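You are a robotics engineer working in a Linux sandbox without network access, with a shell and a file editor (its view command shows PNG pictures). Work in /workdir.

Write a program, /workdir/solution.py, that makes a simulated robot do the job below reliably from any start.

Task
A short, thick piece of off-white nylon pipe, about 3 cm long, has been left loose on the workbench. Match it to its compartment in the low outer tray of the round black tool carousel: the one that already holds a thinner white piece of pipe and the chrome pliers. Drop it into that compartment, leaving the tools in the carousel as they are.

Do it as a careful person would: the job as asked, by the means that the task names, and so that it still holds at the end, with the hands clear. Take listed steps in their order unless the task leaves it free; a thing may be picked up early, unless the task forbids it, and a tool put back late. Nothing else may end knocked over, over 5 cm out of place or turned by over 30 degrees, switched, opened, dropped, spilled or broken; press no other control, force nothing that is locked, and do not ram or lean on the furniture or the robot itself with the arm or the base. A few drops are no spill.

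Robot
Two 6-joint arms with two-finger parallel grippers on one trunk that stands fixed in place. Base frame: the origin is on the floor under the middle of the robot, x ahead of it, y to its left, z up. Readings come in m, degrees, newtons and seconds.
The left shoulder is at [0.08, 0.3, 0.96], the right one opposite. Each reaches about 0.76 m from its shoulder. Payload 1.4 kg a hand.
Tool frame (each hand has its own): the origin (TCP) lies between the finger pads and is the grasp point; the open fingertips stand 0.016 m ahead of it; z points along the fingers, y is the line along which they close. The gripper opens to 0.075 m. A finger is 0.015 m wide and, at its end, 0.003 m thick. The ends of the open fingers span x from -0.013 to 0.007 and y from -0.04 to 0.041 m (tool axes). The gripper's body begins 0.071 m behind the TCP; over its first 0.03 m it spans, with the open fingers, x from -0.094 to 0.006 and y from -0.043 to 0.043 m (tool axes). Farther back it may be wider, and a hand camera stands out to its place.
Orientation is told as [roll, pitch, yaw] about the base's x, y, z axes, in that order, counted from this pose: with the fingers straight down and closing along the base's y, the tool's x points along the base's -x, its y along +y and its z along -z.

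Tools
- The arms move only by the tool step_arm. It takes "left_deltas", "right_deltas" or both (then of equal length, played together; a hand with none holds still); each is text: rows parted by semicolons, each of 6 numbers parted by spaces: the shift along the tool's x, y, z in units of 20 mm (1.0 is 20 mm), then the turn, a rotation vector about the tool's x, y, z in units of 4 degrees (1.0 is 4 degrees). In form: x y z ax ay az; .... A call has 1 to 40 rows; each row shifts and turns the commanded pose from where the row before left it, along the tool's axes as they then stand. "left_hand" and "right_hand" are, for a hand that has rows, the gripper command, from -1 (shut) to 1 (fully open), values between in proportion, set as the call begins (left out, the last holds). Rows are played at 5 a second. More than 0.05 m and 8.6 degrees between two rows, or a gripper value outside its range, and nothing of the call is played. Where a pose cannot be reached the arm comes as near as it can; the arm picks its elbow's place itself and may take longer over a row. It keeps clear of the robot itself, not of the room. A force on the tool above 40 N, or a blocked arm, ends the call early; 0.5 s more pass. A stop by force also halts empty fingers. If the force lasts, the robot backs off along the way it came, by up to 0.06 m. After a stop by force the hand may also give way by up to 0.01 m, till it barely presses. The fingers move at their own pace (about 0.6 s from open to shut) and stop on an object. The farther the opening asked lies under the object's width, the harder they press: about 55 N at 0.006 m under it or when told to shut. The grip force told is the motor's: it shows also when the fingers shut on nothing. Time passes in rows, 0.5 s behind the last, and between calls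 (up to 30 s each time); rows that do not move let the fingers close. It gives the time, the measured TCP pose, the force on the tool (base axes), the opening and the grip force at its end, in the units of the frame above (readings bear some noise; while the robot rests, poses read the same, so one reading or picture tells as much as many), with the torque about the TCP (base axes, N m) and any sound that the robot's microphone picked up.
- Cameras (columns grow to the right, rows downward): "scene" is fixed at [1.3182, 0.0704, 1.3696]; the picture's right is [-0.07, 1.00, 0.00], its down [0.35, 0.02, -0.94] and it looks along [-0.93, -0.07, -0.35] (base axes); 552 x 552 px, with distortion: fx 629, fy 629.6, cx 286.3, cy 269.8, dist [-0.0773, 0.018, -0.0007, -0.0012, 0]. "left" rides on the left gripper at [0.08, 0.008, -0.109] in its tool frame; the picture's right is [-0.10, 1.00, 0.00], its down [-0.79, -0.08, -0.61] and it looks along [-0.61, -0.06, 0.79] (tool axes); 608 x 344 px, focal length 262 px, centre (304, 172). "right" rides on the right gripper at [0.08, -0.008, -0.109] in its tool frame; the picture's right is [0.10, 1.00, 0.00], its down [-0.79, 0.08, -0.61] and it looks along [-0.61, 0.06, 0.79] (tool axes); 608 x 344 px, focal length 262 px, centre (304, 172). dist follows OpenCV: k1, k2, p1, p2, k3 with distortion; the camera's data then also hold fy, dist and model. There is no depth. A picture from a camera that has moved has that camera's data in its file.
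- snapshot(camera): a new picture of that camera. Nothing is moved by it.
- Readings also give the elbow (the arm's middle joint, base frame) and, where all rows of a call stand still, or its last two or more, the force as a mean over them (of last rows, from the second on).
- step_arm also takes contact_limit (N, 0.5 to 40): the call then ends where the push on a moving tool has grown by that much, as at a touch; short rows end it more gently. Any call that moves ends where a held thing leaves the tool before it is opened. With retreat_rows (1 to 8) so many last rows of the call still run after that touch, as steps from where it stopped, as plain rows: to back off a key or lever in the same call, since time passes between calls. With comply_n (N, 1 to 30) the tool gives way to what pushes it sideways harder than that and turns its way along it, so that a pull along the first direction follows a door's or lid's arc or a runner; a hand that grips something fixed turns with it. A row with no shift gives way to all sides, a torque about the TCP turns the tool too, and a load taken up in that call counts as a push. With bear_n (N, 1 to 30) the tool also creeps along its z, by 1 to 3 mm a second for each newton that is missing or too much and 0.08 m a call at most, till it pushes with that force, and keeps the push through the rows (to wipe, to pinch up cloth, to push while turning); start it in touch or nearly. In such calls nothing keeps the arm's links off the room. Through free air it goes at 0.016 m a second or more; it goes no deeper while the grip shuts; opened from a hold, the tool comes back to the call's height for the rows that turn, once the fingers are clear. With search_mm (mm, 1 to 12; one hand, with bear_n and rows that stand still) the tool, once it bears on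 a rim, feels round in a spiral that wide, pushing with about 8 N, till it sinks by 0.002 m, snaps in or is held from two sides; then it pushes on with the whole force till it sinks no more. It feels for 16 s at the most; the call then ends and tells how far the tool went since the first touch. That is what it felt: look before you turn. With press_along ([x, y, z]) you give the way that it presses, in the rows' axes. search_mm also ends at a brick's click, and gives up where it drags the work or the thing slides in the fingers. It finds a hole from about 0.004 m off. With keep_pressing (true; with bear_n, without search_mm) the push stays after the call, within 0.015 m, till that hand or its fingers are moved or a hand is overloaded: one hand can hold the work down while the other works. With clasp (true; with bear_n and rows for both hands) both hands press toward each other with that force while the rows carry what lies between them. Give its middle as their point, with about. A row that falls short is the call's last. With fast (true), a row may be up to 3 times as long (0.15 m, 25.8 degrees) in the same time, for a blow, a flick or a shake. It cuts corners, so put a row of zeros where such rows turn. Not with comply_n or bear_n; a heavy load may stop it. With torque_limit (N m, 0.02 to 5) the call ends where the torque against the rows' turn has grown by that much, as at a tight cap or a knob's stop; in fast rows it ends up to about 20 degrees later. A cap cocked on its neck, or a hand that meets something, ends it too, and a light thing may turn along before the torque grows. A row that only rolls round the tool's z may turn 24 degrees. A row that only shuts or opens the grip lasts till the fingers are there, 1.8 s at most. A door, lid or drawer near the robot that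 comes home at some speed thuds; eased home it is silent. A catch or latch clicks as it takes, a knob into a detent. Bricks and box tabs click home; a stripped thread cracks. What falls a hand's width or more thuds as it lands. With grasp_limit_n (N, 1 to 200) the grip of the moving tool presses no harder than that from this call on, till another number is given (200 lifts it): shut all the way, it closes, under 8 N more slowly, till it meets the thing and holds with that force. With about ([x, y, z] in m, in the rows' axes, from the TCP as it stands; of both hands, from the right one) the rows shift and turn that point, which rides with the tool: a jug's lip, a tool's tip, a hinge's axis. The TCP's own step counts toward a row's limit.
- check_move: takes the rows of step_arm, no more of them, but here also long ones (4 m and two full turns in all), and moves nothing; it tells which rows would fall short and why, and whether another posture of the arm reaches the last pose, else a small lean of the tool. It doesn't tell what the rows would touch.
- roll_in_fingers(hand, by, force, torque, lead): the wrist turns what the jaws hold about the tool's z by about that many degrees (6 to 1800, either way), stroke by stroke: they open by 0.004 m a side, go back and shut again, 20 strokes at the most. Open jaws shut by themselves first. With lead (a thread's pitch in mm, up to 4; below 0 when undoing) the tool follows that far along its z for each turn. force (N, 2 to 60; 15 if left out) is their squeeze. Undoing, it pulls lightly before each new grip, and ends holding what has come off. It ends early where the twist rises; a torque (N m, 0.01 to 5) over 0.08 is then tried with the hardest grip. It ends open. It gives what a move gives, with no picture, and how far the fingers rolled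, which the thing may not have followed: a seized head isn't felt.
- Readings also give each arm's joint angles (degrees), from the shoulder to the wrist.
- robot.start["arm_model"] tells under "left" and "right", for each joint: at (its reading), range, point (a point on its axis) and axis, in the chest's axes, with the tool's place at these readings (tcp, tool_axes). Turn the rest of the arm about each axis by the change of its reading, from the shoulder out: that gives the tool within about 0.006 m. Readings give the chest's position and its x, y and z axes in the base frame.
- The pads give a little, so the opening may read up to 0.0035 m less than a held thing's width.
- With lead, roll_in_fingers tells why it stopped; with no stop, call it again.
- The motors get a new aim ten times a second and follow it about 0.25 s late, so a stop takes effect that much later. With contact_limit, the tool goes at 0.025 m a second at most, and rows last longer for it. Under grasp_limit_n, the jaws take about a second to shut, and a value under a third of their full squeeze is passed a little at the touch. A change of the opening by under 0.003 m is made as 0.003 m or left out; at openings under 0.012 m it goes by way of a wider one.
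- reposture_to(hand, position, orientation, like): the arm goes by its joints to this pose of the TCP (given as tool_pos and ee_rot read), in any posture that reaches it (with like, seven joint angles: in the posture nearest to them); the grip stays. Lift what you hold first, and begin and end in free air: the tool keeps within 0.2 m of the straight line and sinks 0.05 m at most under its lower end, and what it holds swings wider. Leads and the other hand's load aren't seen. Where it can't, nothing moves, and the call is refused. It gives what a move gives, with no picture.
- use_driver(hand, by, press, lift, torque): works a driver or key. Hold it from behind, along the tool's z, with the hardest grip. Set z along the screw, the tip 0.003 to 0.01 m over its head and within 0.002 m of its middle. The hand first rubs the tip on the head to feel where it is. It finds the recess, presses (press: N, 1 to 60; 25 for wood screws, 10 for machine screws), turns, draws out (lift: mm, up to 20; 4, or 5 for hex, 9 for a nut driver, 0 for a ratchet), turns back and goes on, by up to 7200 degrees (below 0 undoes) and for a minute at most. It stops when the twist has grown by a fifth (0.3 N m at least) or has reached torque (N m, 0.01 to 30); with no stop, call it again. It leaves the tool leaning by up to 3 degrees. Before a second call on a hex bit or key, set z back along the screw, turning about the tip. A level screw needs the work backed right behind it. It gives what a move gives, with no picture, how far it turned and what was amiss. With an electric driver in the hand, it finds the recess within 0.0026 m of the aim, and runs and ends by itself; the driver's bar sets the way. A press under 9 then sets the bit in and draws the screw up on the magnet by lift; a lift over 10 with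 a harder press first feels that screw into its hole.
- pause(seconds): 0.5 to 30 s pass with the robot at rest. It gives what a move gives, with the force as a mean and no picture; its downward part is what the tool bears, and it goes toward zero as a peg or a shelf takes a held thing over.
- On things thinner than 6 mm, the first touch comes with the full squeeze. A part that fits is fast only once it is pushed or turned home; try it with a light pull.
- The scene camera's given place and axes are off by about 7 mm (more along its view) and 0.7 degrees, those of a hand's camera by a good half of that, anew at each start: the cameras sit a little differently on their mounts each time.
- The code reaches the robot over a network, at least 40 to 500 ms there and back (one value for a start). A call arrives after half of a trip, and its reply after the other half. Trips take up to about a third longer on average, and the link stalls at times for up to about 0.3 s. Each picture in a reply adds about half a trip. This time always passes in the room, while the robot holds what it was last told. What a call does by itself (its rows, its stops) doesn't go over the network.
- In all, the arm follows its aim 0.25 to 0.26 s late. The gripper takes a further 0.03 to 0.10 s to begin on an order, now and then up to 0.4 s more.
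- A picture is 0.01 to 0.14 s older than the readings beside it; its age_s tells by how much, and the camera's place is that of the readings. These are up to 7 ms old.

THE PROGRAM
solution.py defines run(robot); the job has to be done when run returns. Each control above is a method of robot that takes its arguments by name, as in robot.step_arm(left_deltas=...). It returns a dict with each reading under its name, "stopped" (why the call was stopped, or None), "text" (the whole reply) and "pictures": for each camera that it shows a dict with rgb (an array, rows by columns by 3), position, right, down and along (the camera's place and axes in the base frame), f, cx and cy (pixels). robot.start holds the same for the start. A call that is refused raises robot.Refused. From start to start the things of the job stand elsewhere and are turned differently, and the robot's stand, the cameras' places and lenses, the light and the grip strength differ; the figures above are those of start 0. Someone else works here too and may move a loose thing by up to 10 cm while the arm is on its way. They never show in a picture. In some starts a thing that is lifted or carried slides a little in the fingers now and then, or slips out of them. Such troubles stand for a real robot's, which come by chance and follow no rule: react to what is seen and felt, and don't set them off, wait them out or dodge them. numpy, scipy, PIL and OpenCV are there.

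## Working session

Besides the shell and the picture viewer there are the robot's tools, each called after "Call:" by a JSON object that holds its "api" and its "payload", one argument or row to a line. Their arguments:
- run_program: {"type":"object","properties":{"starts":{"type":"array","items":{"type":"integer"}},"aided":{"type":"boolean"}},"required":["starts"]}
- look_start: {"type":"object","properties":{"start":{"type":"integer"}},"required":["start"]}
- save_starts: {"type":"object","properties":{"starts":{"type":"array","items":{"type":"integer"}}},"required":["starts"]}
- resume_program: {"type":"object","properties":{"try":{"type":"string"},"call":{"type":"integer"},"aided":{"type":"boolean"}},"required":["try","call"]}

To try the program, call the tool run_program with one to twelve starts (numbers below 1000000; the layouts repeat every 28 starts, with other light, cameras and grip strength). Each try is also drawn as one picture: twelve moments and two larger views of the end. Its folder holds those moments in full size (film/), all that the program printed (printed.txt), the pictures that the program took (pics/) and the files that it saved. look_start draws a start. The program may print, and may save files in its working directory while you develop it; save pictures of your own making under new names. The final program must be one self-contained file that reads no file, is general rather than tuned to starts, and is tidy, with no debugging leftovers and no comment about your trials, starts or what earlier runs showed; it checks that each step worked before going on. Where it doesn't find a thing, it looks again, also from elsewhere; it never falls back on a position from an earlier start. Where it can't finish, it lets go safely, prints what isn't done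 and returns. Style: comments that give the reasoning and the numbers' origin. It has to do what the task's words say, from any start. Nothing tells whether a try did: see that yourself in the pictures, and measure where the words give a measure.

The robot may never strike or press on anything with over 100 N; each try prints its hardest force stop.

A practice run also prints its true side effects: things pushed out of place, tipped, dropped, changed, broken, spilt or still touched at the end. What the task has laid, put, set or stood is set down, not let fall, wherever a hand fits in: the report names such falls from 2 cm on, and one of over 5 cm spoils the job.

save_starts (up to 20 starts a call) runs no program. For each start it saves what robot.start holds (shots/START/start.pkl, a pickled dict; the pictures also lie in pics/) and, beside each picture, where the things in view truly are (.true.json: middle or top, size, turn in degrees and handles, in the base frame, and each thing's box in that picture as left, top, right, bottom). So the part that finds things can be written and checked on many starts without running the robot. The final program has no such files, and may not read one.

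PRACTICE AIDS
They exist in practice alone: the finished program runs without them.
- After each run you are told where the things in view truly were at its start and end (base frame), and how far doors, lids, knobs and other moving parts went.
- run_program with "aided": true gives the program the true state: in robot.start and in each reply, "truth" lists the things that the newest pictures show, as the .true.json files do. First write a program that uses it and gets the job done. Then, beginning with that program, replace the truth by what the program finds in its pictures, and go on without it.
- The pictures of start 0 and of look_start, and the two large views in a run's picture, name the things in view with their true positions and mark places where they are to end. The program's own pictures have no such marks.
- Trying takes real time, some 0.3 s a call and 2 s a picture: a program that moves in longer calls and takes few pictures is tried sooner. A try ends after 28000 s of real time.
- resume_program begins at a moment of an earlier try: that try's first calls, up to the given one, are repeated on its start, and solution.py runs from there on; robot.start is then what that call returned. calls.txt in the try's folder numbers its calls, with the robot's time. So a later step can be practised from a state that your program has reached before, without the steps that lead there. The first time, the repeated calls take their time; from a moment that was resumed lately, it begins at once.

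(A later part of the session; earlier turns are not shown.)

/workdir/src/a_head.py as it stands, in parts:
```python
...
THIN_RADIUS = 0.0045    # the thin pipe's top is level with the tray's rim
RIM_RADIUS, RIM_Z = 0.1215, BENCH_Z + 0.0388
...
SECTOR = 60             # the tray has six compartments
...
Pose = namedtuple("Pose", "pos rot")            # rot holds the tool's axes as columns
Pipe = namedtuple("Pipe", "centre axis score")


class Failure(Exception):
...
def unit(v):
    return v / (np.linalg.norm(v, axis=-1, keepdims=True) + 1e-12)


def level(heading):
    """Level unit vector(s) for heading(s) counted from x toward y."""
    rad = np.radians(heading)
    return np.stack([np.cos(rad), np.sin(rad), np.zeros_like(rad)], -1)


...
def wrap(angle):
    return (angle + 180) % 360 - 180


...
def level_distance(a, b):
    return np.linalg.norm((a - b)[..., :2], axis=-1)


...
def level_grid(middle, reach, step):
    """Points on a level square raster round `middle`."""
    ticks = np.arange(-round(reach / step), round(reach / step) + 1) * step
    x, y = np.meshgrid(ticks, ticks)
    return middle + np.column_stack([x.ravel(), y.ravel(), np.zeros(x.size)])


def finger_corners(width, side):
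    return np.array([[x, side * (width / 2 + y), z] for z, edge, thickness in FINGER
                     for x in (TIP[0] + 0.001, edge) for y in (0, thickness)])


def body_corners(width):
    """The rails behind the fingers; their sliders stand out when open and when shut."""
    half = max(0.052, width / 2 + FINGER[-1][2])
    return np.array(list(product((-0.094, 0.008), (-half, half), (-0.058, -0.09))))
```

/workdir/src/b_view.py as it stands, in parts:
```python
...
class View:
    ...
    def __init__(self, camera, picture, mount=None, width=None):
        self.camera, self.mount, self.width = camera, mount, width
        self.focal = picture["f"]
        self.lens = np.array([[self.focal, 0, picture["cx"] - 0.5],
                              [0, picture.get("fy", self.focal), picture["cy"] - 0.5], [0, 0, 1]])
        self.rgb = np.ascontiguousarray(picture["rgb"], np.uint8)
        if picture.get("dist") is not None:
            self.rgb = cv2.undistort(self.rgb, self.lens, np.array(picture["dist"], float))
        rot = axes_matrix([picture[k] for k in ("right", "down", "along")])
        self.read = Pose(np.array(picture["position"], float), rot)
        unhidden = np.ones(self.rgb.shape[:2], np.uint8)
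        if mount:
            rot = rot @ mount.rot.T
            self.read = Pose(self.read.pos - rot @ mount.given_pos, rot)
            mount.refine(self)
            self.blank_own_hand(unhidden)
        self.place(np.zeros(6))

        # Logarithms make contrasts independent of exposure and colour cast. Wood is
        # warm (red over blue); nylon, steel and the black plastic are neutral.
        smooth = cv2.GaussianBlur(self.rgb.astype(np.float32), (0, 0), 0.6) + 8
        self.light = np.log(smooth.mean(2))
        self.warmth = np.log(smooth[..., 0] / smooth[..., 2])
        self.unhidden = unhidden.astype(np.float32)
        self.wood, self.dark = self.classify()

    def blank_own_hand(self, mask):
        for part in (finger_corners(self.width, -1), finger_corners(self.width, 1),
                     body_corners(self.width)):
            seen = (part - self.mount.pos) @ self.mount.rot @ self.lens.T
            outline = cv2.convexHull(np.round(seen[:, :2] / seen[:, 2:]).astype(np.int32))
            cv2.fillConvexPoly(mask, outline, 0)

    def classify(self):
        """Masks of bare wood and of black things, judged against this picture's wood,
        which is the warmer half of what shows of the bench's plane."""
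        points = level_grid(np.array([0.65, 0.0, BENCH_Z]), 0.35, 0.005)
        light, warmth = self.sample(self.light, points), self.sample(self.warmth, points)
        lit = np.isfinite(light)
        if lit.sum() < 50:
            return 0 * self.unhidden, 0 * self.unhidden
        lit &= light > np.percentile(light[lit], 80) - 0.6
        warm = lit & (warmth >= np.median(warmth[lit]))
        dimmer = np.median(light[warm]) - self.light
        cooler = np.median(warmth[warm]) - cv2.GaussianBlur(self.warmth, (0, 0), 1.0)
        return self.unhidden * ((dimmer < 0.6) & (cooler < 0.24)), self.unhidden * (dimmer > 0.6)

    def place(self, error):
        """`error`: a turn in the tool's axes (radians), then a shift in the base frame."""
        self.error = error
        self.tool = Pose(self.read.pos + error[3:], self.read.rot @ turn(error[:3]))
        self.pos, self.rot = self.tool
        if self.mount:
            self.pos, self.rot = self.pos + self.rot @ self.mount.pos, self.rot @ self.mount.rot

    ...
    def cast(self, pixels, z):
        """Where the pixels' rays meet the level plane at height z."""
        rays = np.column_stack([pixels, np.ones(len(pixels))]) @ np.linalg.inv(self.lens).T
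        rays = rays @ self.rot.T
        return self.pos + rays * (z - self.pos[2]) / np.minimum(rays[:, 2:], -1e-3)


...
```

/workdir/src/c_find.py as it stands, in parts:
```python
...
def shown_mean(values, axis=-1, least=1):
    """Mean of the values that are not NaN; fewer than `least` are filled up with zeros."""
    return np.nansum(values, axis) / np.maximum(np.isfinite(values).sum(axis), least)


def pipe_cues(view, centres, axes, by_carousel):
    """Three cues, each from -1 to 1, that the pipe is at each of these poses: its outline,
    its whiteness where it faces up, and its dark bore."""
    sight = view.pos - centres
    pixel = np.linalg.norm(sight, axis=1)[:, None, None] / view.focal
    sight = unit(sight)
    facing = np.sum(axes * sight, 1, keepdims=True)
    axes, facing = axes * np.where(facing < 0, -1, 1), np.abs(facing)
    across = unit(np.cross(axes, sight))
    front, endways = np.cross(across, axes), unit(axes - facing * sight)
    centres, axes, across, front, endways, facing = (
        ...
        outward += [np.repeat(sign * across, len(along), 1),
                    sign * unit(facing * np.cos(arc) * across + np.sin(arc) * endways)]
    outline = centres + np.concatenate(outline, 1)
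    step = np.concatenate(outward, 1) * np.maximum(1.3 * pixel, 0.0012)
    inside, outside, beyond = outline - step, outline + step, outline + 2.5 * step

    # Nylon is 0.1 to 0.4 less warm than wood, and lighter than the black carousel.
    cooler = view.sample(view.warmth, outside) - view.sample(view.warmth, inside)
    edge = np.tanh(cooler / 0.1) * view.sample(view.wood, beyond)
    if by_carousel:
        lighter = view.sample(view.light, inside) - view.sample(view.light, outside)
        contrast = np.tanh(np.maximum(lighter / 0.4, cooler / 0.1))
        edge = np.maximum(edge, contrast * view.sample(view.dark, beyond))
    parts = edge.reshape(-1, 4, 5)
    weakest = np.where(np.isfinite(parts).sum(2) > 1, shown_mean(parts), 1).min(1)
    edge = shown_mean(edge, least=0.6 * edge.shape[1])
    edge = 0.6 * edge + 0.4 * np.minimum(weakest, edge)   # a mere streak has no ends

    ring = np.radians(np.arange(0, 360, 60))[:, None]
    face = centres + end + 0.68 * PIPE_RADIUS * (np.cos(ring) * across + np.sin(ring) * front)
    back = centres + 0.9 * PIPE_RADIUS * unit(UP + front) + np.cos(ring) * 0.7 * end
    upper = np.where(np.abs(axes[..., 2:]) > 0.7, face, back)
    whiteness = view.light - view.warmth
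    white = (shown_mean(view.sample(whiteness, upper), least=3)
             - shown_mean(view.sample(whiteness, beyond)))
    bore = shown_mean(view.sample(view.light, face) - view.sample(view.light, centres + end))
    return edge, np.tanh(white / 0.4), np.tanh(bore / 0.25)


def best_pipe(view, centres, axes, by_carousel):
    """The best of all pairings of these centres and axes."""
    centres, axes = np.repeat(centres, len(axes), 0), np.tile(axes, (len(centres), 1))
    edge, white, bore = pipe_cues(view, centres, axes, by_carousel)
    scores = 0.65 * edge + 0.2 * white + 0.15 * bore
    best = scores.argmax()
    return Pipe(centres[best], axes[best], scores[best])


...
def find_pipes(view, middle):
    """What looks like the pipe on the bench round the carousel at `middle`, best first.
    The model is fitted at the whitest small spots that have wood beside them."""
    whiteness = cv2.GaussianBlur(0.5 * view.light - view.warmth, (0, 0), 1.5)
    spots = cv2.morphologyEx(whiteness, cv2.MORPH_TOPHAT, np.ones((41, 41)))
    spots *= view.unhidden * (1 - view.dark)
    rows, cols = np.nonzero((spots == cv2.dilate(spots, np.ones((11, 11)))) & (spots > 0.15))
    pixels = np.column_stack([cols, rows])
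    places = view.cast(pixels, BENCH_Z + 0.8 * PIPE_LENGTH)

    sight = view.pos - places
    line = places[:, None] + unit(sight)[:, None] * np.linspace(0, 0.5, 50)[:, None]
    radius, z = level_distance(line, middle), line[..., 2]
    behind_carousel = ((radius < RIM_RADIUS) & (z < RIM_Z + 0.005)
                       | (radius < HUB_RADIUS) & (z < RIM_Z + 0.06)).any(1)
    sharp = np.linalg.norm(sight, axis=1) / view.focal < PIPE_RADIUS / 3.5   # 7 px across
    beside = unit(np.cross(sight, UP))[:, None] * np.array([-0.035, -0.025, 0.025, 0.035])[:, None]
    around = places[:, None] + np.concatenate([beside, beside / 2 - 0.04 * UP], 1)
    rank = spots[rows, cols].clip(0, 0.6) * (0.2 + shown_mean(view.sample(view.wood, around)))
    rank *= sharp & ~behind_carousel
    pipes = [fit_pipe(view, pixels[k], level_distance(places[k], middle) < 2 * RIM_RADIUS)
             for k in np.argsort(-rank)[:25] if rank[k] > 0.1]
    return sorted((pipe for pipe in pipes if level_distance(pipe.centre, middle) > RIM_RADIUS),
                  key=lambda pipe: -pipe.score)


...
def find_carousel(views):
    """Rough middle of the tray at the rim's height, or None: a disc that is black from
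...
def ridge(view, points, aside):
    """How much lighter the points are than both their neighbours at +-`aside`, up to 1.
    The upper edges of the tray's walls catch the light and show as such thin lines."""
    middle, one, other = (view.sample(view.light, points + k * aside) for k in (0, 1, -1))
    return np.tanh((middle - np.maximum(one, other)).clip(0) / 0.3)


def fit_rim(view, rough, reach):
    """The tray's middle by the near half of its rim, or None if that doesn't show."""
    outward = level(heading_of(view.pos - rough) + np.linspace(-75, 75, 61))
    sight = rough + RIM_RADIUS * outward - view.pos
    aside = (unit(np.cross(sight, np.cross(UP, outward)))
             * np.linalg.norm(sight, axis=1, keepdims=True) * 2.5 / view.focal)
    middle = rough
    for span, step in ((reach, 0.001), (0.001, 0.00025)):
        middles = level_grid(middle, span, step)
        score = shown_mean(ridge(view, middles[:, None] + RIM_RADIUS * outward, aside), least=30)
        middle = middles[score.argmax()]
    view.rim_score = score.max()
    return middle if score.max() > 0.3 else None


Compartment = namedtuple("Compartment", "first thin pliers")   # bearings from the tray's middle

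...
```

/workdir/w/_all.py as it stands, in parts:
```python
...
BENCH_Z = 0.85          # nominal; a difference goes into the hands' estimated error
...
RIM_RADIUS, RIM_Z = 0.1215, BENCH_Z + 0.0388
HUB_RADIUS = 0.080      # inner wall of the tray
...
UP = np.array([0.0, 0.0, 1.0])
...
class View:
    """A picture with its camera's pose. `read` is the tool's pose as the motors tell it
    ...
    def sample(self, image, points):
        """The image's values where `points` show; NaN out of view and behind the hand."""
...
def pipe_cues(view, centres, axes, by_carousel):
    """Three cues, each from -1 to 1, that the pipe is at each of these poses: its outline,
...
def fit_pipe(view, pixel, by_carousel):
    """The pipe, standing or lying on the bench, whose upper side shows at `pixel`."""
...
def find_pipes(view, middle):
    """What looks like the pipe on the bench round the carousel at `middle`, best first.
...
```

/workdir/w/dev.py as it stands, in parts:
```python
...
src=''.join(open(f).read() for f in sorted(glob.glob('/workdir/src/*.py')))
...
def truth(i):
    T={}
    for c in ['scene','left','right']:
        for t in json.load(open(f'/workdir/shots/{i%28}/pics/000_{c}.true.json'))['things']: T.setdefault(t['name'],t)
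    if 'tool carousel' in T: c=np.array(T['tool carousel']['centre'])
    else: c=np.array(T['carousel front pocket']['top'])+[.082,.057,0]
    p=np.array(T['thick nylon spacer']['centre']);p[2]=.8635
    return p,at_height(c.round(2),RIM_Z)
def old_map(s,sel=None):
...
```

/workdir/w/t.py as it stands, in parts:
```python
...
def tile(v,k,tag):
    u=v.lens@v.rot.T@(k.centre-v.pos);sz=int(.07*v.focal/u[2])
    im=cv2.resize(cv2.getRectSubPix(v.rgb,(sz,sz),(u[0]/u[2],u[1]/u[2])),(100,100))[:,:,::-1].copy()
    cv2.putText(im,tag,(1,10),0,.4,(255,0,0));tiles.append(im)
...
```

View /workdir/w/z.png

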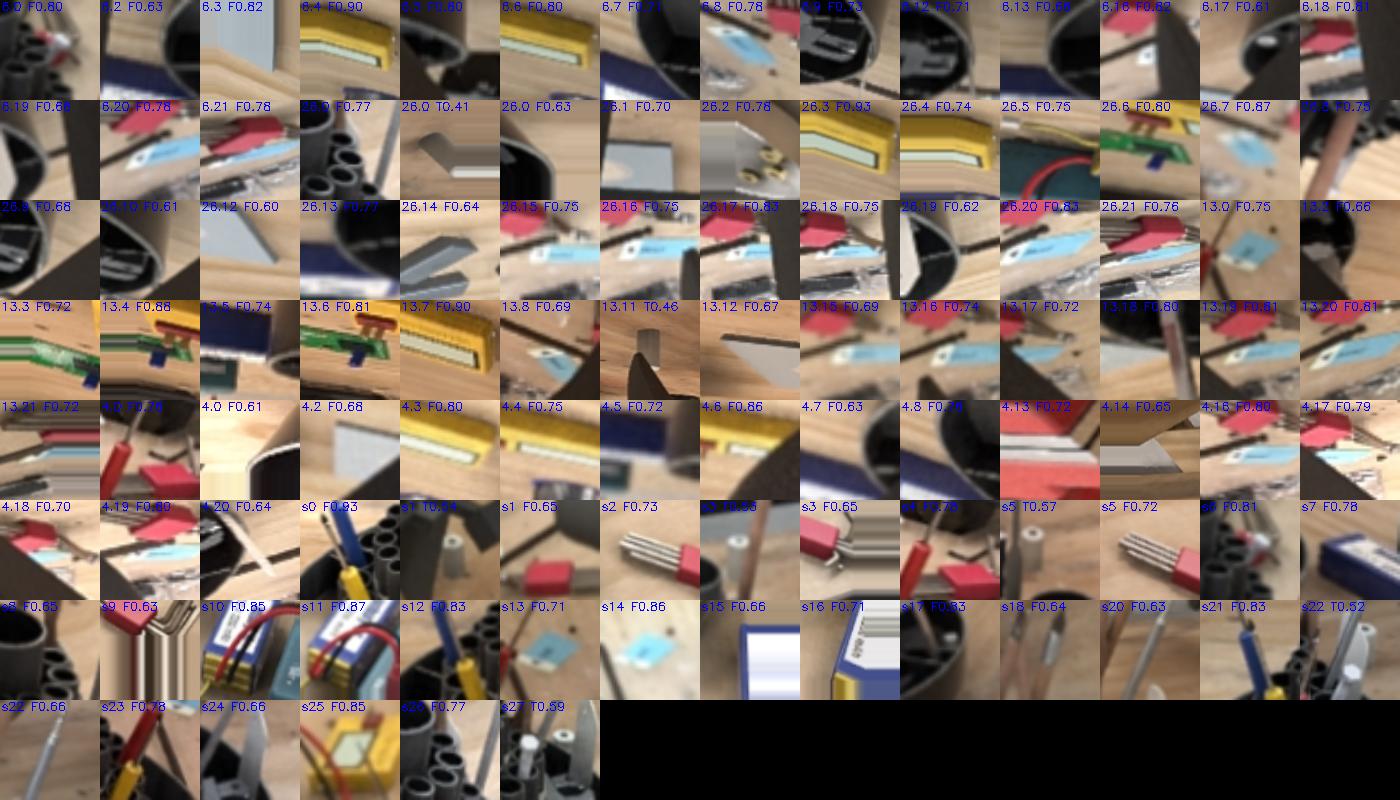

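View /workdir/start0/pics/000_scene.png

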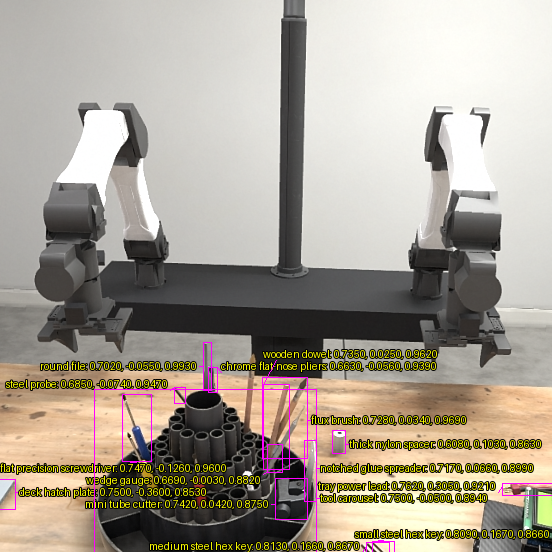

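```bash
cd /workdir && ls runs/* && ls runs/005_start6/pics | head -50 && python -c "
import pickle
S=pickle.load(open('shots/0/start.pkl','rb'))
for k,v in S.items():
    if k!='pictures': print(k,v)
print({k:(v if k!='rgb' else v.shape) for k,v in S['pictures']['right'].items()})
"
```

```text
runs/003_start26:
pics

runs/004_start26:
calls.txt
film
film.png
log.pkl
pics
printed.txt
solution.py

runs/005_start13:
V.pkl
calls.txt
film
film.png
log.pkl
pics
printed.txt
solution.py

runs/005_start26:
V.pkl
calls.txt
film
film.png
log.pkl
pics
printed.txt
solution.py

runs/005_start4:
V.pkl
calls.txt
film
film.png
log.pkl
pics
printed.txt
solution.py

runs/005_start6:
V.pkl
calls.txt
film
film.png
log.pkl
pics
printed.txt
solution.py
000_left.json
000_left.png
000_right.json
000_right.png
000_scene.json
000_scene.png
002_right.json
002_right.png
004_right.json
004_right.png
007_right.json
007_right.png
008_scene.json
008_scene.png
010_right.json
010_right.png
011_scene.json
011_scene.png
013_right.json
013_right.png
014_scene.json
014_scene.png
016_right.json
016_right.png
019_right.json
019_right.png
021_right.json
021_right.png
024_right.json
024_right.png
026_right.json
026_right.png
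028_right.json
028_right.png
031_right.json
031_right.png
034_right.json
034_right.png
036_left.json
036_left.png
039_left.json
039_left.png
041_left.json
041_left.png
044_left.json
044_left.png
046_left.json
046_left.png
047_scene.json
047_scene.png
stopped None
text time_s: 0.0
left_tool_pos: [0.3966, 0.2996, 0.8853]
left_ee_rot: [0.5, 0.1, -0.6]
left_contact_force: [-0.4, -0.5, 0.7]
left_ft_torque: [-0.02, -0.02, 0.0]
left_width: 0.0749
left_grasp_force: 0.1
left_joint angles: [0.4, 26.7, 0.0, 93.2, 60.2, 90.5, -0.3]
left_elbow: [0.199, 0.2991, 1.1961]
right_tool_pos: [0.3981, -0.2988, 0.8843]
right_ee_rot: [0.3, -0.2, 0.4]
right_contact_force: [0.3, 0.3, 0.2]
right_ft_torque: [0.01, -0.02, 0.01]
right_width: 0.0749
right_grasp_force: 0.1
right_joint angles: [0.1, 26.8, 0.0, 93.2, 59.7, 89.7, -0.3]
right_elbow: [0.199, -0.3001, 1.196]
chest position: [-0.0001, 0.0001, 0.9601]
chest axes: [[1.0, 0.0, 0.0], [0.0, 1.0, 0.0], [0.0, 0.0, 1.0]]
time_s 0.0
left_tool_pos [0.3966, 0.2996, 0.8853]
left_ee_rot [0.5, 0.1, -0.6]
left_contact_force [-0.4, -0.5, 0.7]
left_ft_torque [-0.02, -0.02, 0.0]
left_width 0.0749
left_grasp_force 0.1
left_joint angles [0.4, 26.7, 0.0, 93.2, 60.2, 90.5, -0.3]
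left_elbow [0.199, 0.2991, 1.1961]
right_tool_pos [0.3981, -0.2988, 0.8843]
right_ee_rot [0.3, -0.2, 0.4]
right_contact_force [0.3, 0.3, 0.2]
right_ft_torque [0.01, -0.02, 0.01]
right_width 0.0749
right_grasp_force 0.1
right_joint angles [0.1, 26.8, 0.0, 93.2, 59.7, 89.7, -0.3]
right_elbow [0.199, -0.3001, 1.196]
chest position [-0.0001, 0.0001, 0.9601]
chest axes [[1.0, 0.0, 0.0], [0.0, 1.0, 0.0], [0.0, 0.0, 1.0]]
arm_model {'left': {'at': [0.37, 26.72, 0.0, 93.21, 60.16, 90.51, -0.25], 'range': [[-148.0, 173.0], [-88.0, 118.0], [0.0, 0.0], [2.0, 175.0], [-88.0, 88.0], [2.0, 178.0], [-118.0, 118.0]], 'point': [[0.06, 0.3, -0.0409], [0.08, 0.2998, 0.0], [0.08, 0.2998, 0.0], [0.1987, 0.2991, 0.2358], [0.441, 0.2975, 0.1655], [0.4803, 0.2973, 0.0915], [0.4408, 0.2979, 0.0562]], 'axis': [[0.0, 0.0, -1.0], [0.0064, 1.0, 0.0], [0.0, 0.0, 0.0], [0.0064, 1.0, 0.0], [0.0064, 1.0, 0.0], [1.0, -0.0064, -0.0016], [0.0016, -0.0089, 1.0]], 'slides': [False, False, False, False, False, False, False], 'tcp': [0.3966, 0.2995, -0.0747], 'tool_axes': [[-0.9999, 0.0108, 0.0017], [0.0108, 0.9999, 0.0088], [-0.0016, 0.0089, -1.0]]}, 'right': {'at': [0.09, 26.82, 0.0, 93.22, 59.74, 89.69, -0.31], 'range': [[-148.0, 173.0], [-88.0, 118.0], [0.0, 0.0], [2.0, 175.0], [-88.0, 88.0], [2.0, 178.0], [-118.0, 118.0]], 'point': [[0.06, -0.3, -0.0409], [0.08, -0.2999, 0.0], [0.08, -0.2999, 0.0], [0.1991, -0.2998, 0.2356], [0.4412, -0.2994, 0.1649], [0.481, -0.2993, 0.0911], [0.4416, -0.2992, 0.0556]], 'axis': [[0.0, 0.0, 1.0], [-0.0015, 1.0, 0.0], [0.0, 0.0, 0.0], [-0.0015, 1.0, 0.0], [-0.0015, 1.0, 0.0], [-1.0, -0.0015, -0.0038], [0.0038, 0.0055, -1.0]], 'slides': [False, False, False, False, False, False, False], 'tcp': [0.3981, -0.2988, -0.0756], 'tool_axes': [[-1.0, -0.007, -0.0039], [-0.007, 1.0,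 0.0054], [0.0038, 0.0055, -1.0]]}}
{'position': array([ 0.3187, -0.3074,  0.993 ]), 'right': array([-0.1041,  0.9945,  0.0057]), 'down': array([0.7841, 0.0784, 0.6155]), 'along': array([ 0.6118,  0.0685, -0.7881]), 'f': 261.6, 'cx': 304.0, 'cy': 172.0, 'age_s': 0.018, 'rgb': (344, 608, 3)}
```

```bash
cd /workdir && cat > w/sheet.py <<'E'
import sys,cv2,numpy as np
fs=sys.argv[2:];n=int(sys.argv[1])
ims=[]
for f in fs:
    im=cv2.imread(f)
    if im.shape[0]!=344: im=cv2.resize(im,(344,344)); im=np.pad(im,((0,0),(0,264),(0,0)))
    cv2.putText(im,f.replace('runs/','').replace('pics/',''),(2,338),0,.45,(255,255,0));ims.append(im)
ims+=[ims[0]*0]*(-len(ims)%n)
cv2.imwrite('/workdir/w/z.png',np.vstack([np.hstack(ims[i:i+n]) for i in range(0,len(ims),n)]))
E
python w/sheet.py 2 runs/005_start6/pics/{004,007,013,021,026,028}_right.png runs/005_start6/pics/{036,041}_left.png
```

```text
(no output)
```

View /workdir/w/z.png

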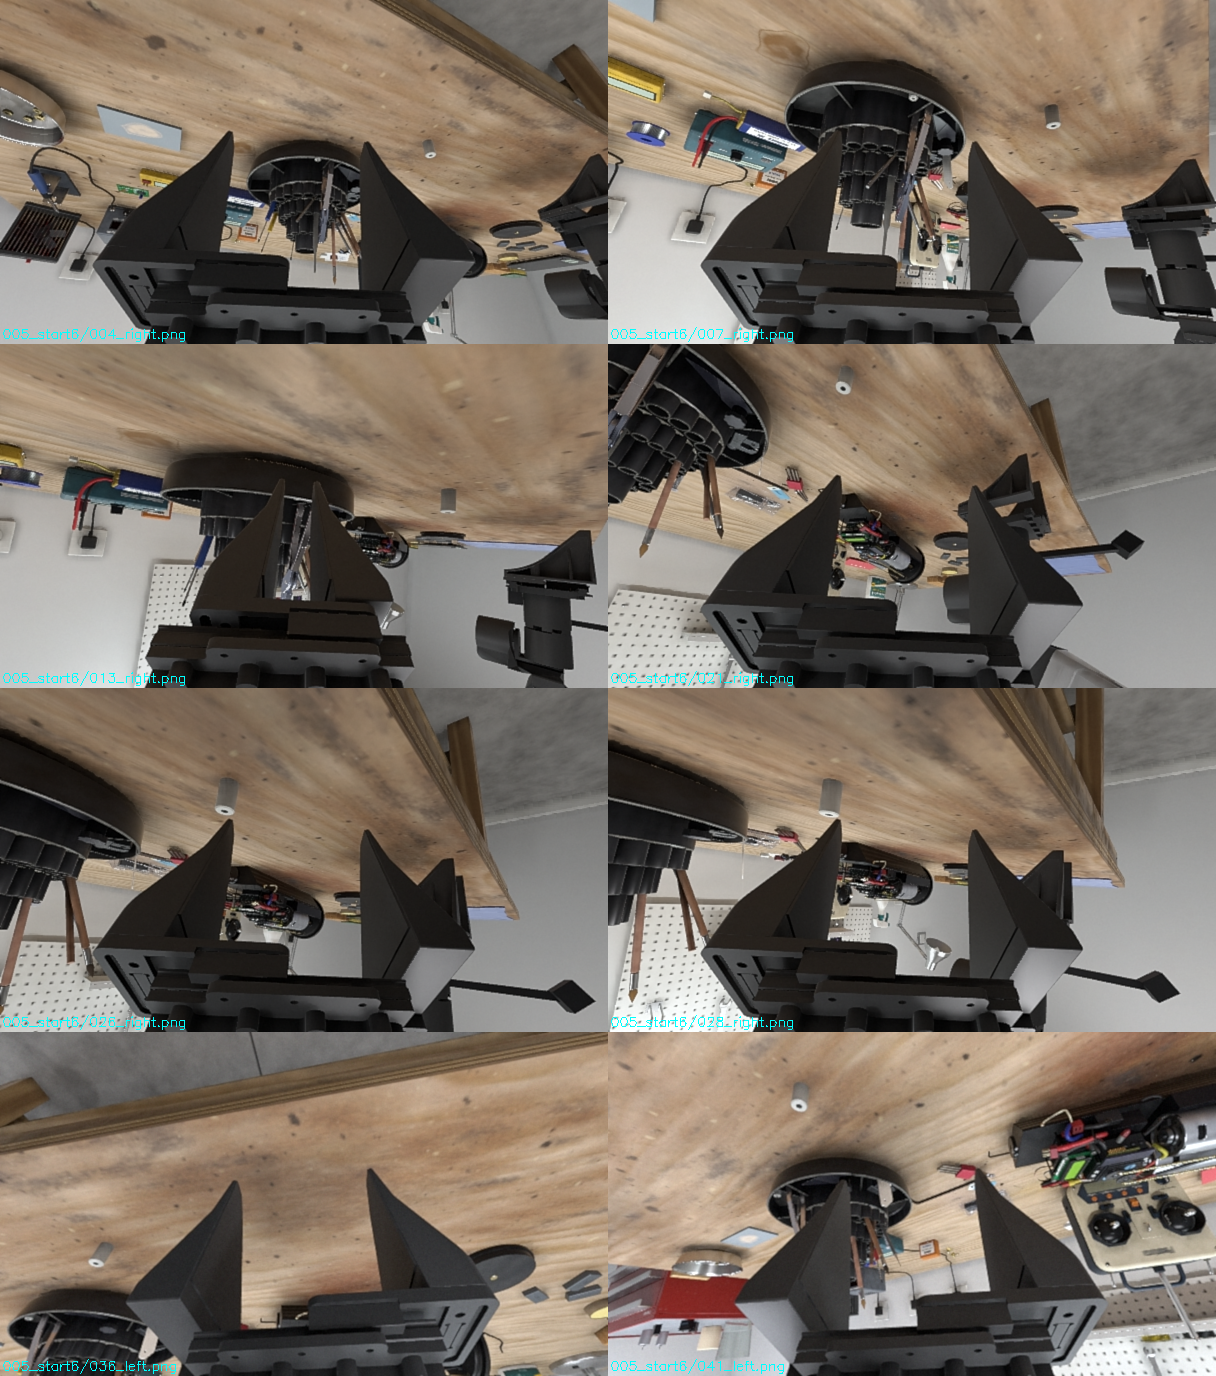

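```bash
cd /workdir && cat > w/t3.py <<'E'
exec(open('w/dev.py').read())
R=[]
def stats(v,p,c,name,tol=.02):
    sm=cv2.GaussianBlur(v.rgb.astype(np.float32),(0,0),.8)+8
    tint=np.log(sm[...,1])-.5*np.log(sm[...,0]*sm[...,2])
    u=v.lens@v.rot.T@(p+.0135*UP-v.pos)
    if not np.isfinite(v.sample(v.light,p[None]))[0]: return
    if v.camera=='scene':
        F=[k for k in find_pipes(v,c) if level_distance(k.centre,p)<tol]
        if not F: return
        k=F[0]
    else: k=fit_pipe(v,u[:2]/u[2],False)
    if k.score<.7: return
    pts=level_grid(np.array([c[0]-.22,0,.85]),.1,.003)
    W=[v.sample(a,pts) for a in (v.light,v.warmth,tint)];ok=np.isfinite(W[0])&(v.sample(v.wood,pts)>.9)
    if ok.sum()<50: return
    W=[w[ok] for w in W];m=[np.median(w) for w in W]
    s=unit(v.pos-k.centre);f=unit(s*[1,1,0]);a=np.cross(UP,f)
    side=k.centre+f*.008+UP*np.linspace(-.009,.009,5)[:,None]
    top=k.centre+.0135*UP+.0055*level(np.arange(0,360.,60))
    r=[m[1],m[2],*np.percentile(W[1]-m[1],[1,99]),*np.percentile(W[2]-m[2],[1,99])]+[np.nanmean(v.sample(a,q))-mm for q in (side,top) for a,mm in zip((v.light,v.warmth,tint),m)]
    r+=[x[0] for x in pipe_cues(v,k.centre[None],k.axis[None],False)]
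    R.append(r)
for s in (6,26,13,4):
    B=pickle.load(open(f'w/B{s}.pkl','rb'));p,c=truth(s)
    for v in B.views: stats(v,p,c,f'{s}.{v.i}')
n=len(R)
for s in range(28):
    S=pickle.load(open(f'shots/{s}/start.pkl','rb'));stats(View('scene',S['pictures']['scene']),*truth(s),f's{s}',.06)
R=np.array(R)
print('woodW woodT  dW1 dW99 dT1 dT99 | side L W T | top L W T | edge white bore')
for X in (R[:n],R[n:]): print(len(X));print(np.percentile(X,[0,10,50,90,100],axis=0))
E
python w/t3.py
```

```text
woodW woodT  dW1 dW99 dT1 dT99 | side L W T | top L W T | edge white bore
74
[[ 0.245 -0.008 -0.253  0.07  -0.026  0.011 -0.59  -0.287 -0.014  0.159 -0.381 -0.006  0.655  0.847  0.15 ]
 [ 0.326  0.002 -0.204  0.08  -0.021  0.014 -0.463 -0.253 -0.009  0.24  -0.353 -0.004  0.867  0.926  0.686]
 [ 0.375  0.007 -0.149  0.092 -0.016  0.016 -0.289 -0.212 -0.004  0.346 -0.315 -0.002  0.936  0.96   0.991]
 [ 0.574  0.018 -0.098  0.106 -0.012  0.019 -0.145 -0.166  0.005  0.446 -0.289  0.004  0.973  0.974  1.   ]
 [ 0.594  0.025 -0.087  0.151 -0.01   0.051  0.011 -0.092  0.01   0.505 -0.214  0.01   0.987  0.98   1.   ]]
23
[[ 0.225 -0.016 -0.218  0.063 -0.059  0.01  -0.597 -0.251 -0.01   0.054 -0.327 -0.012  0.351  0.746  0.387]
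 [ 0.289 -0.008 -0.2    0.081 -0.057  0.012 -0.441 -0.244 -0.003  0.177 -0.297 -0.004  0.637  0.831  0.662]
 [ 0.38   0.011 -0.17   0.099 -0.024  0.015 -0.262 -0.211  0.004  0.264 -0.271 -0.002  0.868  0.916  0.914]
 [ 0.439  0.023 -0.14   0.764 -0.015  0.329 -0.147 -0.155  0.009  0.335 -0.214  0.005  0.931  0.966  0.984]
 [ 0.455  0.024 -0.118  1.122 -0.011  0.485  0.009 -0.137  0.013  0.388 -0.189  0.008  0.956  0.996  0.998]]
```

```bash
cd /workdir && python - <<'E'
import re
p='src/b_view.py';s=open(p).read()
old=s[s.index("        # Logarithms make contrasts"):s.index("    def place(self, error):")]
new='''        # Logarithms make contrasts independent of exposure and colour cast. Wood is
        # warm (red over blue); nylon, steel and the black plastic are neutral.
        smooth = cv2.GaussianBlur(self.rgb.astype(np.float32), (0, 0), 0.6) + 8
        red, green, blue = np.log(smooth).transpose(2, 0, 1)
        self.light, self.warmth = np.log(smooth.mean(2)), red - blue
        self.unhidden = unhidden.astype(np.float32)
        self.wood, self.dark, self.nylon = self.classify(green - (red + blue) / 2) * self.unhidden

    def blank_own_hand(self, mask):
        for part in (finger_corners(self.width, -1), finger_corners(self.width, 1),
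                     body_corners(self.width)):
            seen = (part - self.mount.pos) @ self.mount.rot @ self.lens.T
            outline = cv2.convexHull(np.round(seen[:, :2] / seen[:, 2:]).astype(np.int32))
            cv2.fillConvexPoly(mask, outline, 0)

    def classify(self, greenness):
        """Masks of bare wood, of black things and of what has the colour of nylon. All are
        judged against this picture's wood, the warmer half of what shows of the bench."""
        layers = (self.light, self.warmth, greenness)
        points = level_grid(np.array([0.65, 0.0, BENCH_Z]), 0.35, 0.005)
        light, warmth, _ = colours = np.array([self.sample(layer, points) for layer in layers])
        lit = np.isfinite(light)
        if lit.sum() < 50:
            return np.zeros((3, 1, 1), bool)
        lit &= light > np.percentile(light[lit], 80) - 0.6
        wood = np.median(colours[:, lit & (warmth >= np.median(warmth[lit]))], 1)
        dimmer = wood[0] - self.light
        cooler, tint = (wood[k] - cv2.GaussianBlur(layers[k], (0, 0), 1.0) for k in (1, 2))
        # The grain varies by 0.2 in warmth. Nylon is 0.1 to 0.45 cooler than wood, and its
        # shaded side up to 0.6 dimmer. Neither is tinted green or purple.
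        return np.array([(dimmer < 0.6) & (abs(cooler) < 0.24) & (abs(tint) < 0.07),
                         dimmer > 0.6,
                         (dimmer < 0.8) & (abs(cooler - 0.27) < 0.23) & (abs(tint) < 0.045)])

'''
s=s.replace(old,new);open(p,'w').write(s)
p='src/c_find.py';s=open(p).read()
s=s.replace('''    return edge, np.tanh(white / 0.4), np.tanh(bore / 0.25)
''','''    colour = shown_mean(view.sample(view.nylon, (inside + centres) / 2))
    return colour * (0.65 * edge + 0.2 * np.tanh(white / 0.4) + 0.15 * np.tanh(bore / 0.25))
''').replace('''def pipe_cues(view, centres, axes, by_carousel):
    """Three cues, each from -1 to 1, that the pipe is at each of these poses: its outline,
    its whiteness where it faces up, and its dark bore."""''','''def pipe_scores(view, centres, axes, by_carousel):
    """How well, up to 1, the picture fits the pipe at each of these poses: by its outline,
    its colour, its whiteness where it faces up, and its dark bore."""''').replace('''    edge, white, bore = pipe_cues(view, centres, axes, by_carousel)
    scores = 0.65 * edge + 0.2 * white + 0.15 * bore
''','''    scores = pipe_scores(view, centres, axes, by_carousel)
''').replace('''(radius < HUB_RADIUS) & (z < RIM_Z + 0.06)).any(1)''','''(radius < HUB_RADIUS + 0.02) & (z < RIM_Z + 0.12)).any(1)''')
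open(p,'w').write(s)
E
cat > w/mk.py <<'E'
exec(open('w/dev.py').read())
for s in (6,26,13,4):
    B,M=old_map(s);B.plans=[];pickle.dump(B,open(f'w/B{s}.pkl','wb'))
E
python w/mk.py && python w/t.py
```

```text
115.23521399497986 103 [0.605 0.878 0.924 0.956]
```

View /workdir/w/z.png

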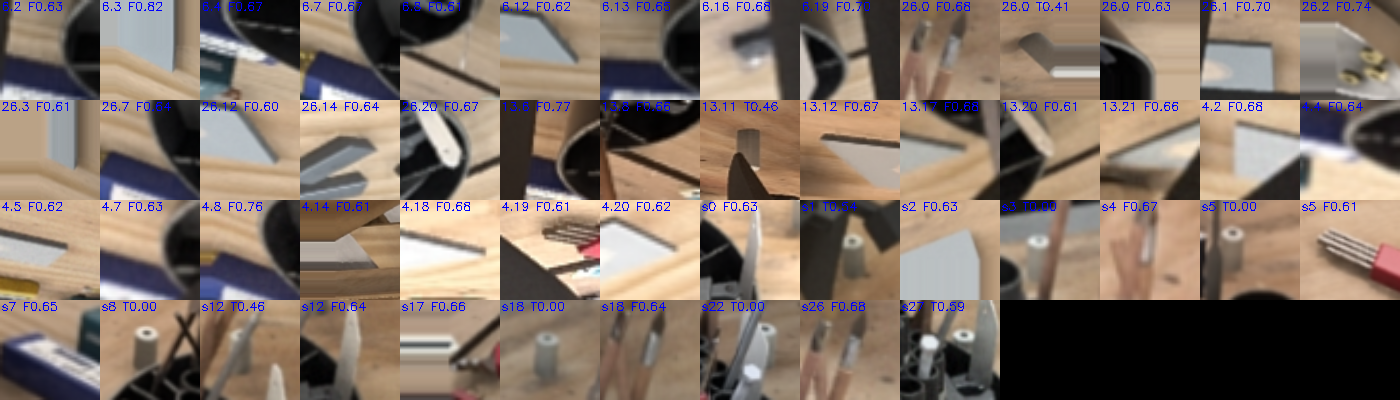

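```bash
cd /workdir && python - <<'E'
p='src/c_find.py';s=open(p).read()
s=s.replace('''    edge = np.tanh(cooler / 0.1) * view.sample(view.wood, beyond)
''','''    on_wood = view.sample(view.wood, beyond)
    goes_on = (1 - on_wood) * view.sample(view.nylon, beyond)   # part of a larger grey thing
    edge = np.tanh(cooler / 0.1) * on_wood - 0.7 * goes_on
''')
s=s.replace("    view.rim_score = score.max()\n","")
i=s.index("Compartment = namedtuple")
s=s[:i]+'''def light_disc(view, centres, radius):
    """How much lighter level discs are than what lies round them, on their weaker half."""
    around = level(np.arange(0.0, 360, 45))
    inner, outer = (view.sample(view.light, centres[..., None, :] + k * radius * around)
                    for k in (0.65, 1.5))
    contrast = np.sort(inner - outer)   # NaN sorts last
    return np.where(np.isnan(contrast[..., -1]), np.nan, contrast[..., :4].mean(-1))


def find_compartment(looks):
    """The sector that holds both the thin pipe and the pliers, or None. `looks` are pairs
    of a view and the tray's middle as fitted in it."""
    bearings = np.arange(0, 360, 0.5)
    outward, sideways = level(bearings)[:, None], level(bearings + 90)[:, None]

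    def streak(points, half_width):
        seen = [ridge(view, middle + points, half_width * sideways) for view, middle in looks]
        return shown_mean(np.array(seen), (0, 2), least=points.shape[1])

    # The thin pipe's top is a light disc that is at one and the same place in all views.
    places = outward * np.arange(HUB_RADIUS + 0.004, RIM_RADIUS - 0.004, 0.001)[:, None]
    discs = [light_disc(view, middle + places, THIN_RADIUS) for view, middle in looks]
    thin = shown_mean(np.array(discs), 0, least=2).max(1)

    # The pliers stand on their handles and lean on the tower: a long streak that is
    # lighter than the black beside it. The outer handle passes the rim's level near the
    # rim, and 7 cm higher it is about 2 cm farther in.
    rise = np.linspace(0.005, 0.07, 14)[:, None]
    pliers = np.max([streak(outward * (foot - slant * rise) + UP * rise, 0.009)
                     for foot in (0.1, 0.104, 0.108, 0.112) for slant in (0.2, 0.3, 0.4)], 0)
    pliers *= abs(wrap(bearings - bearings[thin.argmax()])) < SECTOR - 10
    if thin.max() < 0.5 or pliers.max() < 0.4:
        return None
    things = bearings[[thin.argmax(), pliers.argmax()]]

    # The dividers repeat every sector; a tool's slot between the two things is none.
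    spokes = outward * np.linspace(HUB_RADIUS + 0.005, RIM_RADIUS - 0.005, 12)[:, None]
    count = 360 // SECTOR
    dividers = np.tile((streak(spokes, 0.003) ** 2).reshape(count, -1).sum(0), count)
    dividers *= ((things - bearings[:, None]) % 360 < SECTOR).all(1)
    return Compartment(bearings[dividers.argmax()], *things) if dividers.max() > 0.05 else None


'''
open(p,'w').write(s)
p='src/a_head.py';s=open(p).read()
s=s.replace('''Pipe = namedtuple("Pipe", "centre axis score")
''','''Pipe = namedtuple("Pipe", "centre axis score")
Compartment = namedtuple("Compartment", "first thin pliers")   # bearings from the tray's middle
''')
open(p,'w').write(s)
E
cat > w/t4.py <<'E'
exec(open('w/dev.py').read())
for s in (6,26,13,4):
    B=pickle.load(open(f'w/B{s}.pkl','rb'));p,c=truth(s)
    V=[v for v in B.views if v.i in (0,1,2,14,15) ]
    r=find_carousel(V);print(s,r-c)
    for sel in ((2,3),(3,4),(3,7),(2,3,7)):
        looks=[(v,fit_rim(v,r,.02)) for v in B.views if v.i in sel and v.camera=='right']
        print(sel,[((m-c)[:2]*1000).round(1) for v,m in looks if m is not None],find_compartment([l for l in looks if l[1] is not None]))
E
python w/t4.py; cat w/reach.py; cat runs/005_start6/printed.txt | head -40
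```

```text
6 [0. 0. 0.]
(2, 3) [array([-0.7,  3. ]), array([-0.7,  3.3])] Compartment(first=np.float64(179.0), thin=np.float64(198.5), pliers=np.float64(184.5))
(3, 4) [array([-0.7,  3.3]), array([-0.2,  3. ])] Compartment(first=np.float64(179.5), thin=np.float64(198.5), pliers=np.float64(180.5))
(3, 7) [array([-0.7,  3.3]), array([-0.7,  2.5])] Compartment(first=np.float64(179.5), thin=np.float64(198.0), pliers=np.float64(183.0))
(2, 3, 7) [array([-0.7,  3. ]), array([-0.7,  3.3]), array([-0.7,  2.5])] Compartment(first=np.float64(179.0), thin=np.float64(198.0), pliers=np.float64(183.0))
26 [0.005 0.    0.   ]
(2, 3) [array([5.2, 1.3]), array([4.8, 1. ])] Compartment(first=np.float64(179.5), thin=np.float64(198.0), pliers=np.float64(182.5))
(3, 4) [array([4.8, 1. ]), array([5.2, 0.5])] Compartment(first=np.float64(179.5), thin=np.float64(198.0), pliers=np.float64(193.5))
(3, 7) [array([4.8, 1. ]), array([4.8, 0.8])] Compartment(first=np.float64(179.5), thin=np.float64(197.5), pliers=np.float64(182.5))
(2, 3, 7) [array([5.2, 1.3]), array([4.8, 1. ]), array([4.8, 0.8])] Compartment(first=np.float64(179.5), thin=np.float64(197.5), pliers=np.float64(182.5))
13 [0. 0. 0.]
(2, 3) [array([1.8, 1.8]), array([1.8, 1.5])] Compartment(first=np.float64(179.5), thin=np.float64(198.0), pliers=np.float64(183.5))
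(3, 4) [array([1.8, 1.5]), array([2.5, 2. ])] Compartment(first=np.float64(179.5), thin=np.float64(198.0), pliers=np.float64(196.0))
(3, 7) [array([1.8, 1.5]), array([1.8, 1.8])] Compartment(first=np.float64(179.0), thin=np.float64(198.0), pliers=np.float64(183.0))
(2, 3, 7) [array([1.8, 1.8]), array([1.8, 1.5]), array([1.8, 1.8])] Compartment(first=np.float64(179.5), thin=np.float64(198.0), pliers=np.float64(183.0))
4 [0. 0. 0.]
(2, 3) [array([4., 0.]), array([ 4. , -0.8])] None
(3, 4) [array([ 4. , -0.8]), array([ 3.5, -1. ])] None
(3, 7) [array([ 4. , -0.8]), array([ 3. , -0.5])] None
(2, 3, 7) [array([4., 0.]), array([ 4. , -0.8]), array([ 3. , -0.5])] None
import sys; sys.path.insert(0,'w')
from base import *
import json
s=pickle.load(open('shots/0/start.pkl','rb'))
K={h:Kin(s['arm_model'][h]) for h in ('left','right')}
def minpitch(h,p,yaw,el=20):
    for pitch in range(0,70,2):
        q=K[h].ik(p,lean(pitch,yaw),margin=0.03)
        if q is not None and np.degrees(q[2])>el: return pitch
for i in range(28):
    t=[t for t in json.load(open(f'shots/{i}/pics/000_scene.true.json'))['things'] if t['name']=='thick nylon spacer'][0]
    p=np.array(t['centre']);p[2]=0.875
    o=[]
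    for h in K:
        b=K[h].pt[0]; yaw=np.degrees(np.arctan2(*(p-b)[1::-1]))
        o.append((h,round(yaw),minpitch(h,p,yaw)))
    print(i,p,o)
for cx in (.65,.7,.75):
  for cy in (0,-.05,-.1):
    a=np.radians(220);p=np.array([cx+.102*np.cos(a),cy+.102*np.sin(a),0.893])
    print(cx,cy,[minpitch('right',p,y) for y in (15,25,32,40,50)])
right [ 0.38 -0.3   0.97] 5 0 -> [-0.6 -1.6 -4.4] [-0.1, -4.2, 0.2] [1.6, -0.6, -1.0] 0.075 None 2.1 False
dict_keys(['stopped', 'text', 'taken', 'truth', 'pictures']) taken
right [ 0.38 -0.25  1.05] 20 20 -> [ 0.8 -2.  -3.9] [0.2, -19.6, 19.5] [1.1, 0.4, -1.5] 0.075 None 4.9 False
skip right [ 0.46 -0.22  1.1 ] 25 30
skip right [ 0.52 -0.2   1.05] 25 35
right [ 0.52 -0.2   1.  ] 30 40 -> [-2.8 -2.2  1.5] [0.0, -29.7, 39.5] [-5.3, 0.0, -2.1] 0.075 None 8.3 False
right [ 0.52 -0.21  0.96] 40 40 -> [ 0.4 -0.8 -3.2] [0.4, -39.1, 39.5] [5.2, 0.8, 1.3] 0.0164 None 11.3 False
right [ 0.51 -0.21  0.91] 45 40 -> [ 0.4  0.1 -3.3] [-0.1, -44.2, 40.4] [4.2, 0.7, 1.1] 0.0164 None 14.2 False
right [ 0.48 -0.21  0.95] 25 30 -> [-0.6 -1.2  0.7] [0.1, -25.7, 30.4] [-2.8, -0.5, -2.2] 0.075 None 17.5 False
right [ 0.4  -0.1   1.05] 22 35 -> [-0.3 -0.6 -0.3] [0.1, -22.4, 35.1] [-2.4, -3.6, -3.6] 0.075 None 21.1 False
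right [0.4  0.02 1.05] 25 45 -> [-0.4 -1.7  3.2] [0.3, -25.6, 45.1] [-4.0, -4.3, -4.4] 0.075 None 24.0 False
right [0.4  0.02 0.97] 25 45 -> [-0.4 -0.8 -6. ] [0.3, -24.1, 45.0] [4.5, 3.5, 1.4] 0.075 None 26.8 False
right [0.42 0.02 0.93] 35 45 -> [-0.2 -0.4 -5. ] [0.1, -34.3, 44.4] [2.8, 4.1, 0.1] 0.075 None 29.2 False
right [0.42 0.02 0.91] 45 45 -> [-0.9  0.2 -4.1] [0.1, -44.4, 44.7] [2.6, 2.0, -0.7] 0.075 None 31.6 False
right [ 0.38 -0.1   0.95] 15 10 -> [-1.2  0.   1.6] [0.5, -15.1, 10.4] [-3.6, -2.0, -2.1] 0.075 None 35.4 False
right [ 0.35 -0.3   1.  ] 15 0 -> [ 1.2 -0.4 -3.2] [-0.2, -14.6, -0.1] [0.8, 0.4, -1.5] 0.075 None 39.5 False
left [0.38 0.3  0.97] 5 0 -> [-1.6 -1.7 -5.1] [-0.3, -4.2, -0.1] [0.0, -0.4, -1.4] 0.075 None 42.3 False
left [0.38 0.25 1.05] 20 -20 -> [ 1.2  1.8 -5.6] [-0.3, -19.3, -19.4] [-0.9, -0.1, -2.9] 0.075 None 45.1 False
skip left [0.46 0.2  1.1 ] 25 -30
left [0.5  0.15 1.03] 25 -25 -> [0.5 1.6 2.8] [-0.2, -25.6, -24.9] [-5.8, 2.8, -3.4] 0.075 None 48.5 False
left [0.5  0.15 0.96] 25 -25 -> [ 0.6  1.1 -3.8] [-0.3, -24.2, -24.9] [6.1, -0.5, 1.6] 0.075 None 51.0 False
left [0.53 0.15 0.92] 30 -20 -> [-0.2 -2.5  7.5] [-0.3, -31.0, -20.5] [0.2, -0.3, 1.1] 0.075 None 53.4 False
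left [0.45 0.1  0.95] 15 -30 -> [0.4 1.4 1.3] [0.0, -15.4, -29.8] [-3.8, 2.9, -1.3] 0.075 None 56.7 False
left [0.4  0.   1.03] 20 -40 -> [-0.3  1.6  3.2] [-0.3, -20.4, -39.8] [-4.1, 3.7, -2.7] 0.075 None 59.9 False
left [0.42 0.   0.93] 30 -40 -> [-0.8 -1.4 -3. ] [0.0, -29.4, -39.9] [4.5, -4.2, 1.4] 0.0 None 62.9 False
```

```bash
cd /workdir && cat > w/t5.py <<'E'
exec(open('w/dev.py').read())
import inspect
exec(src[src.index('def find_compartment'):].split('\n\n\n')[0].replace("    if thin.max() < 0.5","    print(thin.max(),bearings[thin.argmax()],pliers.max(),bearings[pliers.argmax()])\n    if thin.max() < 0.5").replace("    return Compartment(bearings[div","    print(dividers.max(),bearings[dividers.argmax()])\n    return Compartment(bearings[div"))
T=[]
for s in (6,26,13,4):
    B=pickle.load(open(f'w/B{s}.pkl','rb'));p,c=truth(s)
    looks=[(v,fit_rim(v,c,.02)) for v in B.views if v.i in (3,7) and v.camera=='right']
    print(find_compartment(looks))
    for v,m in looks:
        u=v.lens@v.rot.T@(m+.1*level(210.)-v.pos)
        T.append(cv2.resize(cv2.getRectSubPix(v.rgb,(150,80),(u[0]/u[2],u[1]/u[2]+10)),None,fx=4,fy=4,interpolation=cv2.INTER_CUBIC)[::-1,::-1,::-1])
cv2.imwrite('w/z.png',np.vstack([np.hstack(T[i:i+2]) for i in range(0,8,2)]))
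E
python w/t5.py
```

```text
0.8042714595794678 198.0 0.9475381469726563 183.0
0.5299055500175474 179.5
Compartment(first=np.float64(179.5), thin=np.float64(198.0), pliers=np.float64(183.0))
0.8921336531639099 197.5 0.6129239400227865 182.5
0.7355627239782245 179.5
Compartment(first=np.float64(179.5), thin=np.float64(197.5), pliers=np.float64(182.5))
1.0620665550231934 198.0 0.9579040890648252 183.0
0.8839792629069635 179.0
Compartment(first=np.float64(179.0), thin=np.float64(198.0), pliers=np.float64(183.0))
0.2044125199317932 197.5 0.8071562903267997 183.0
None
```

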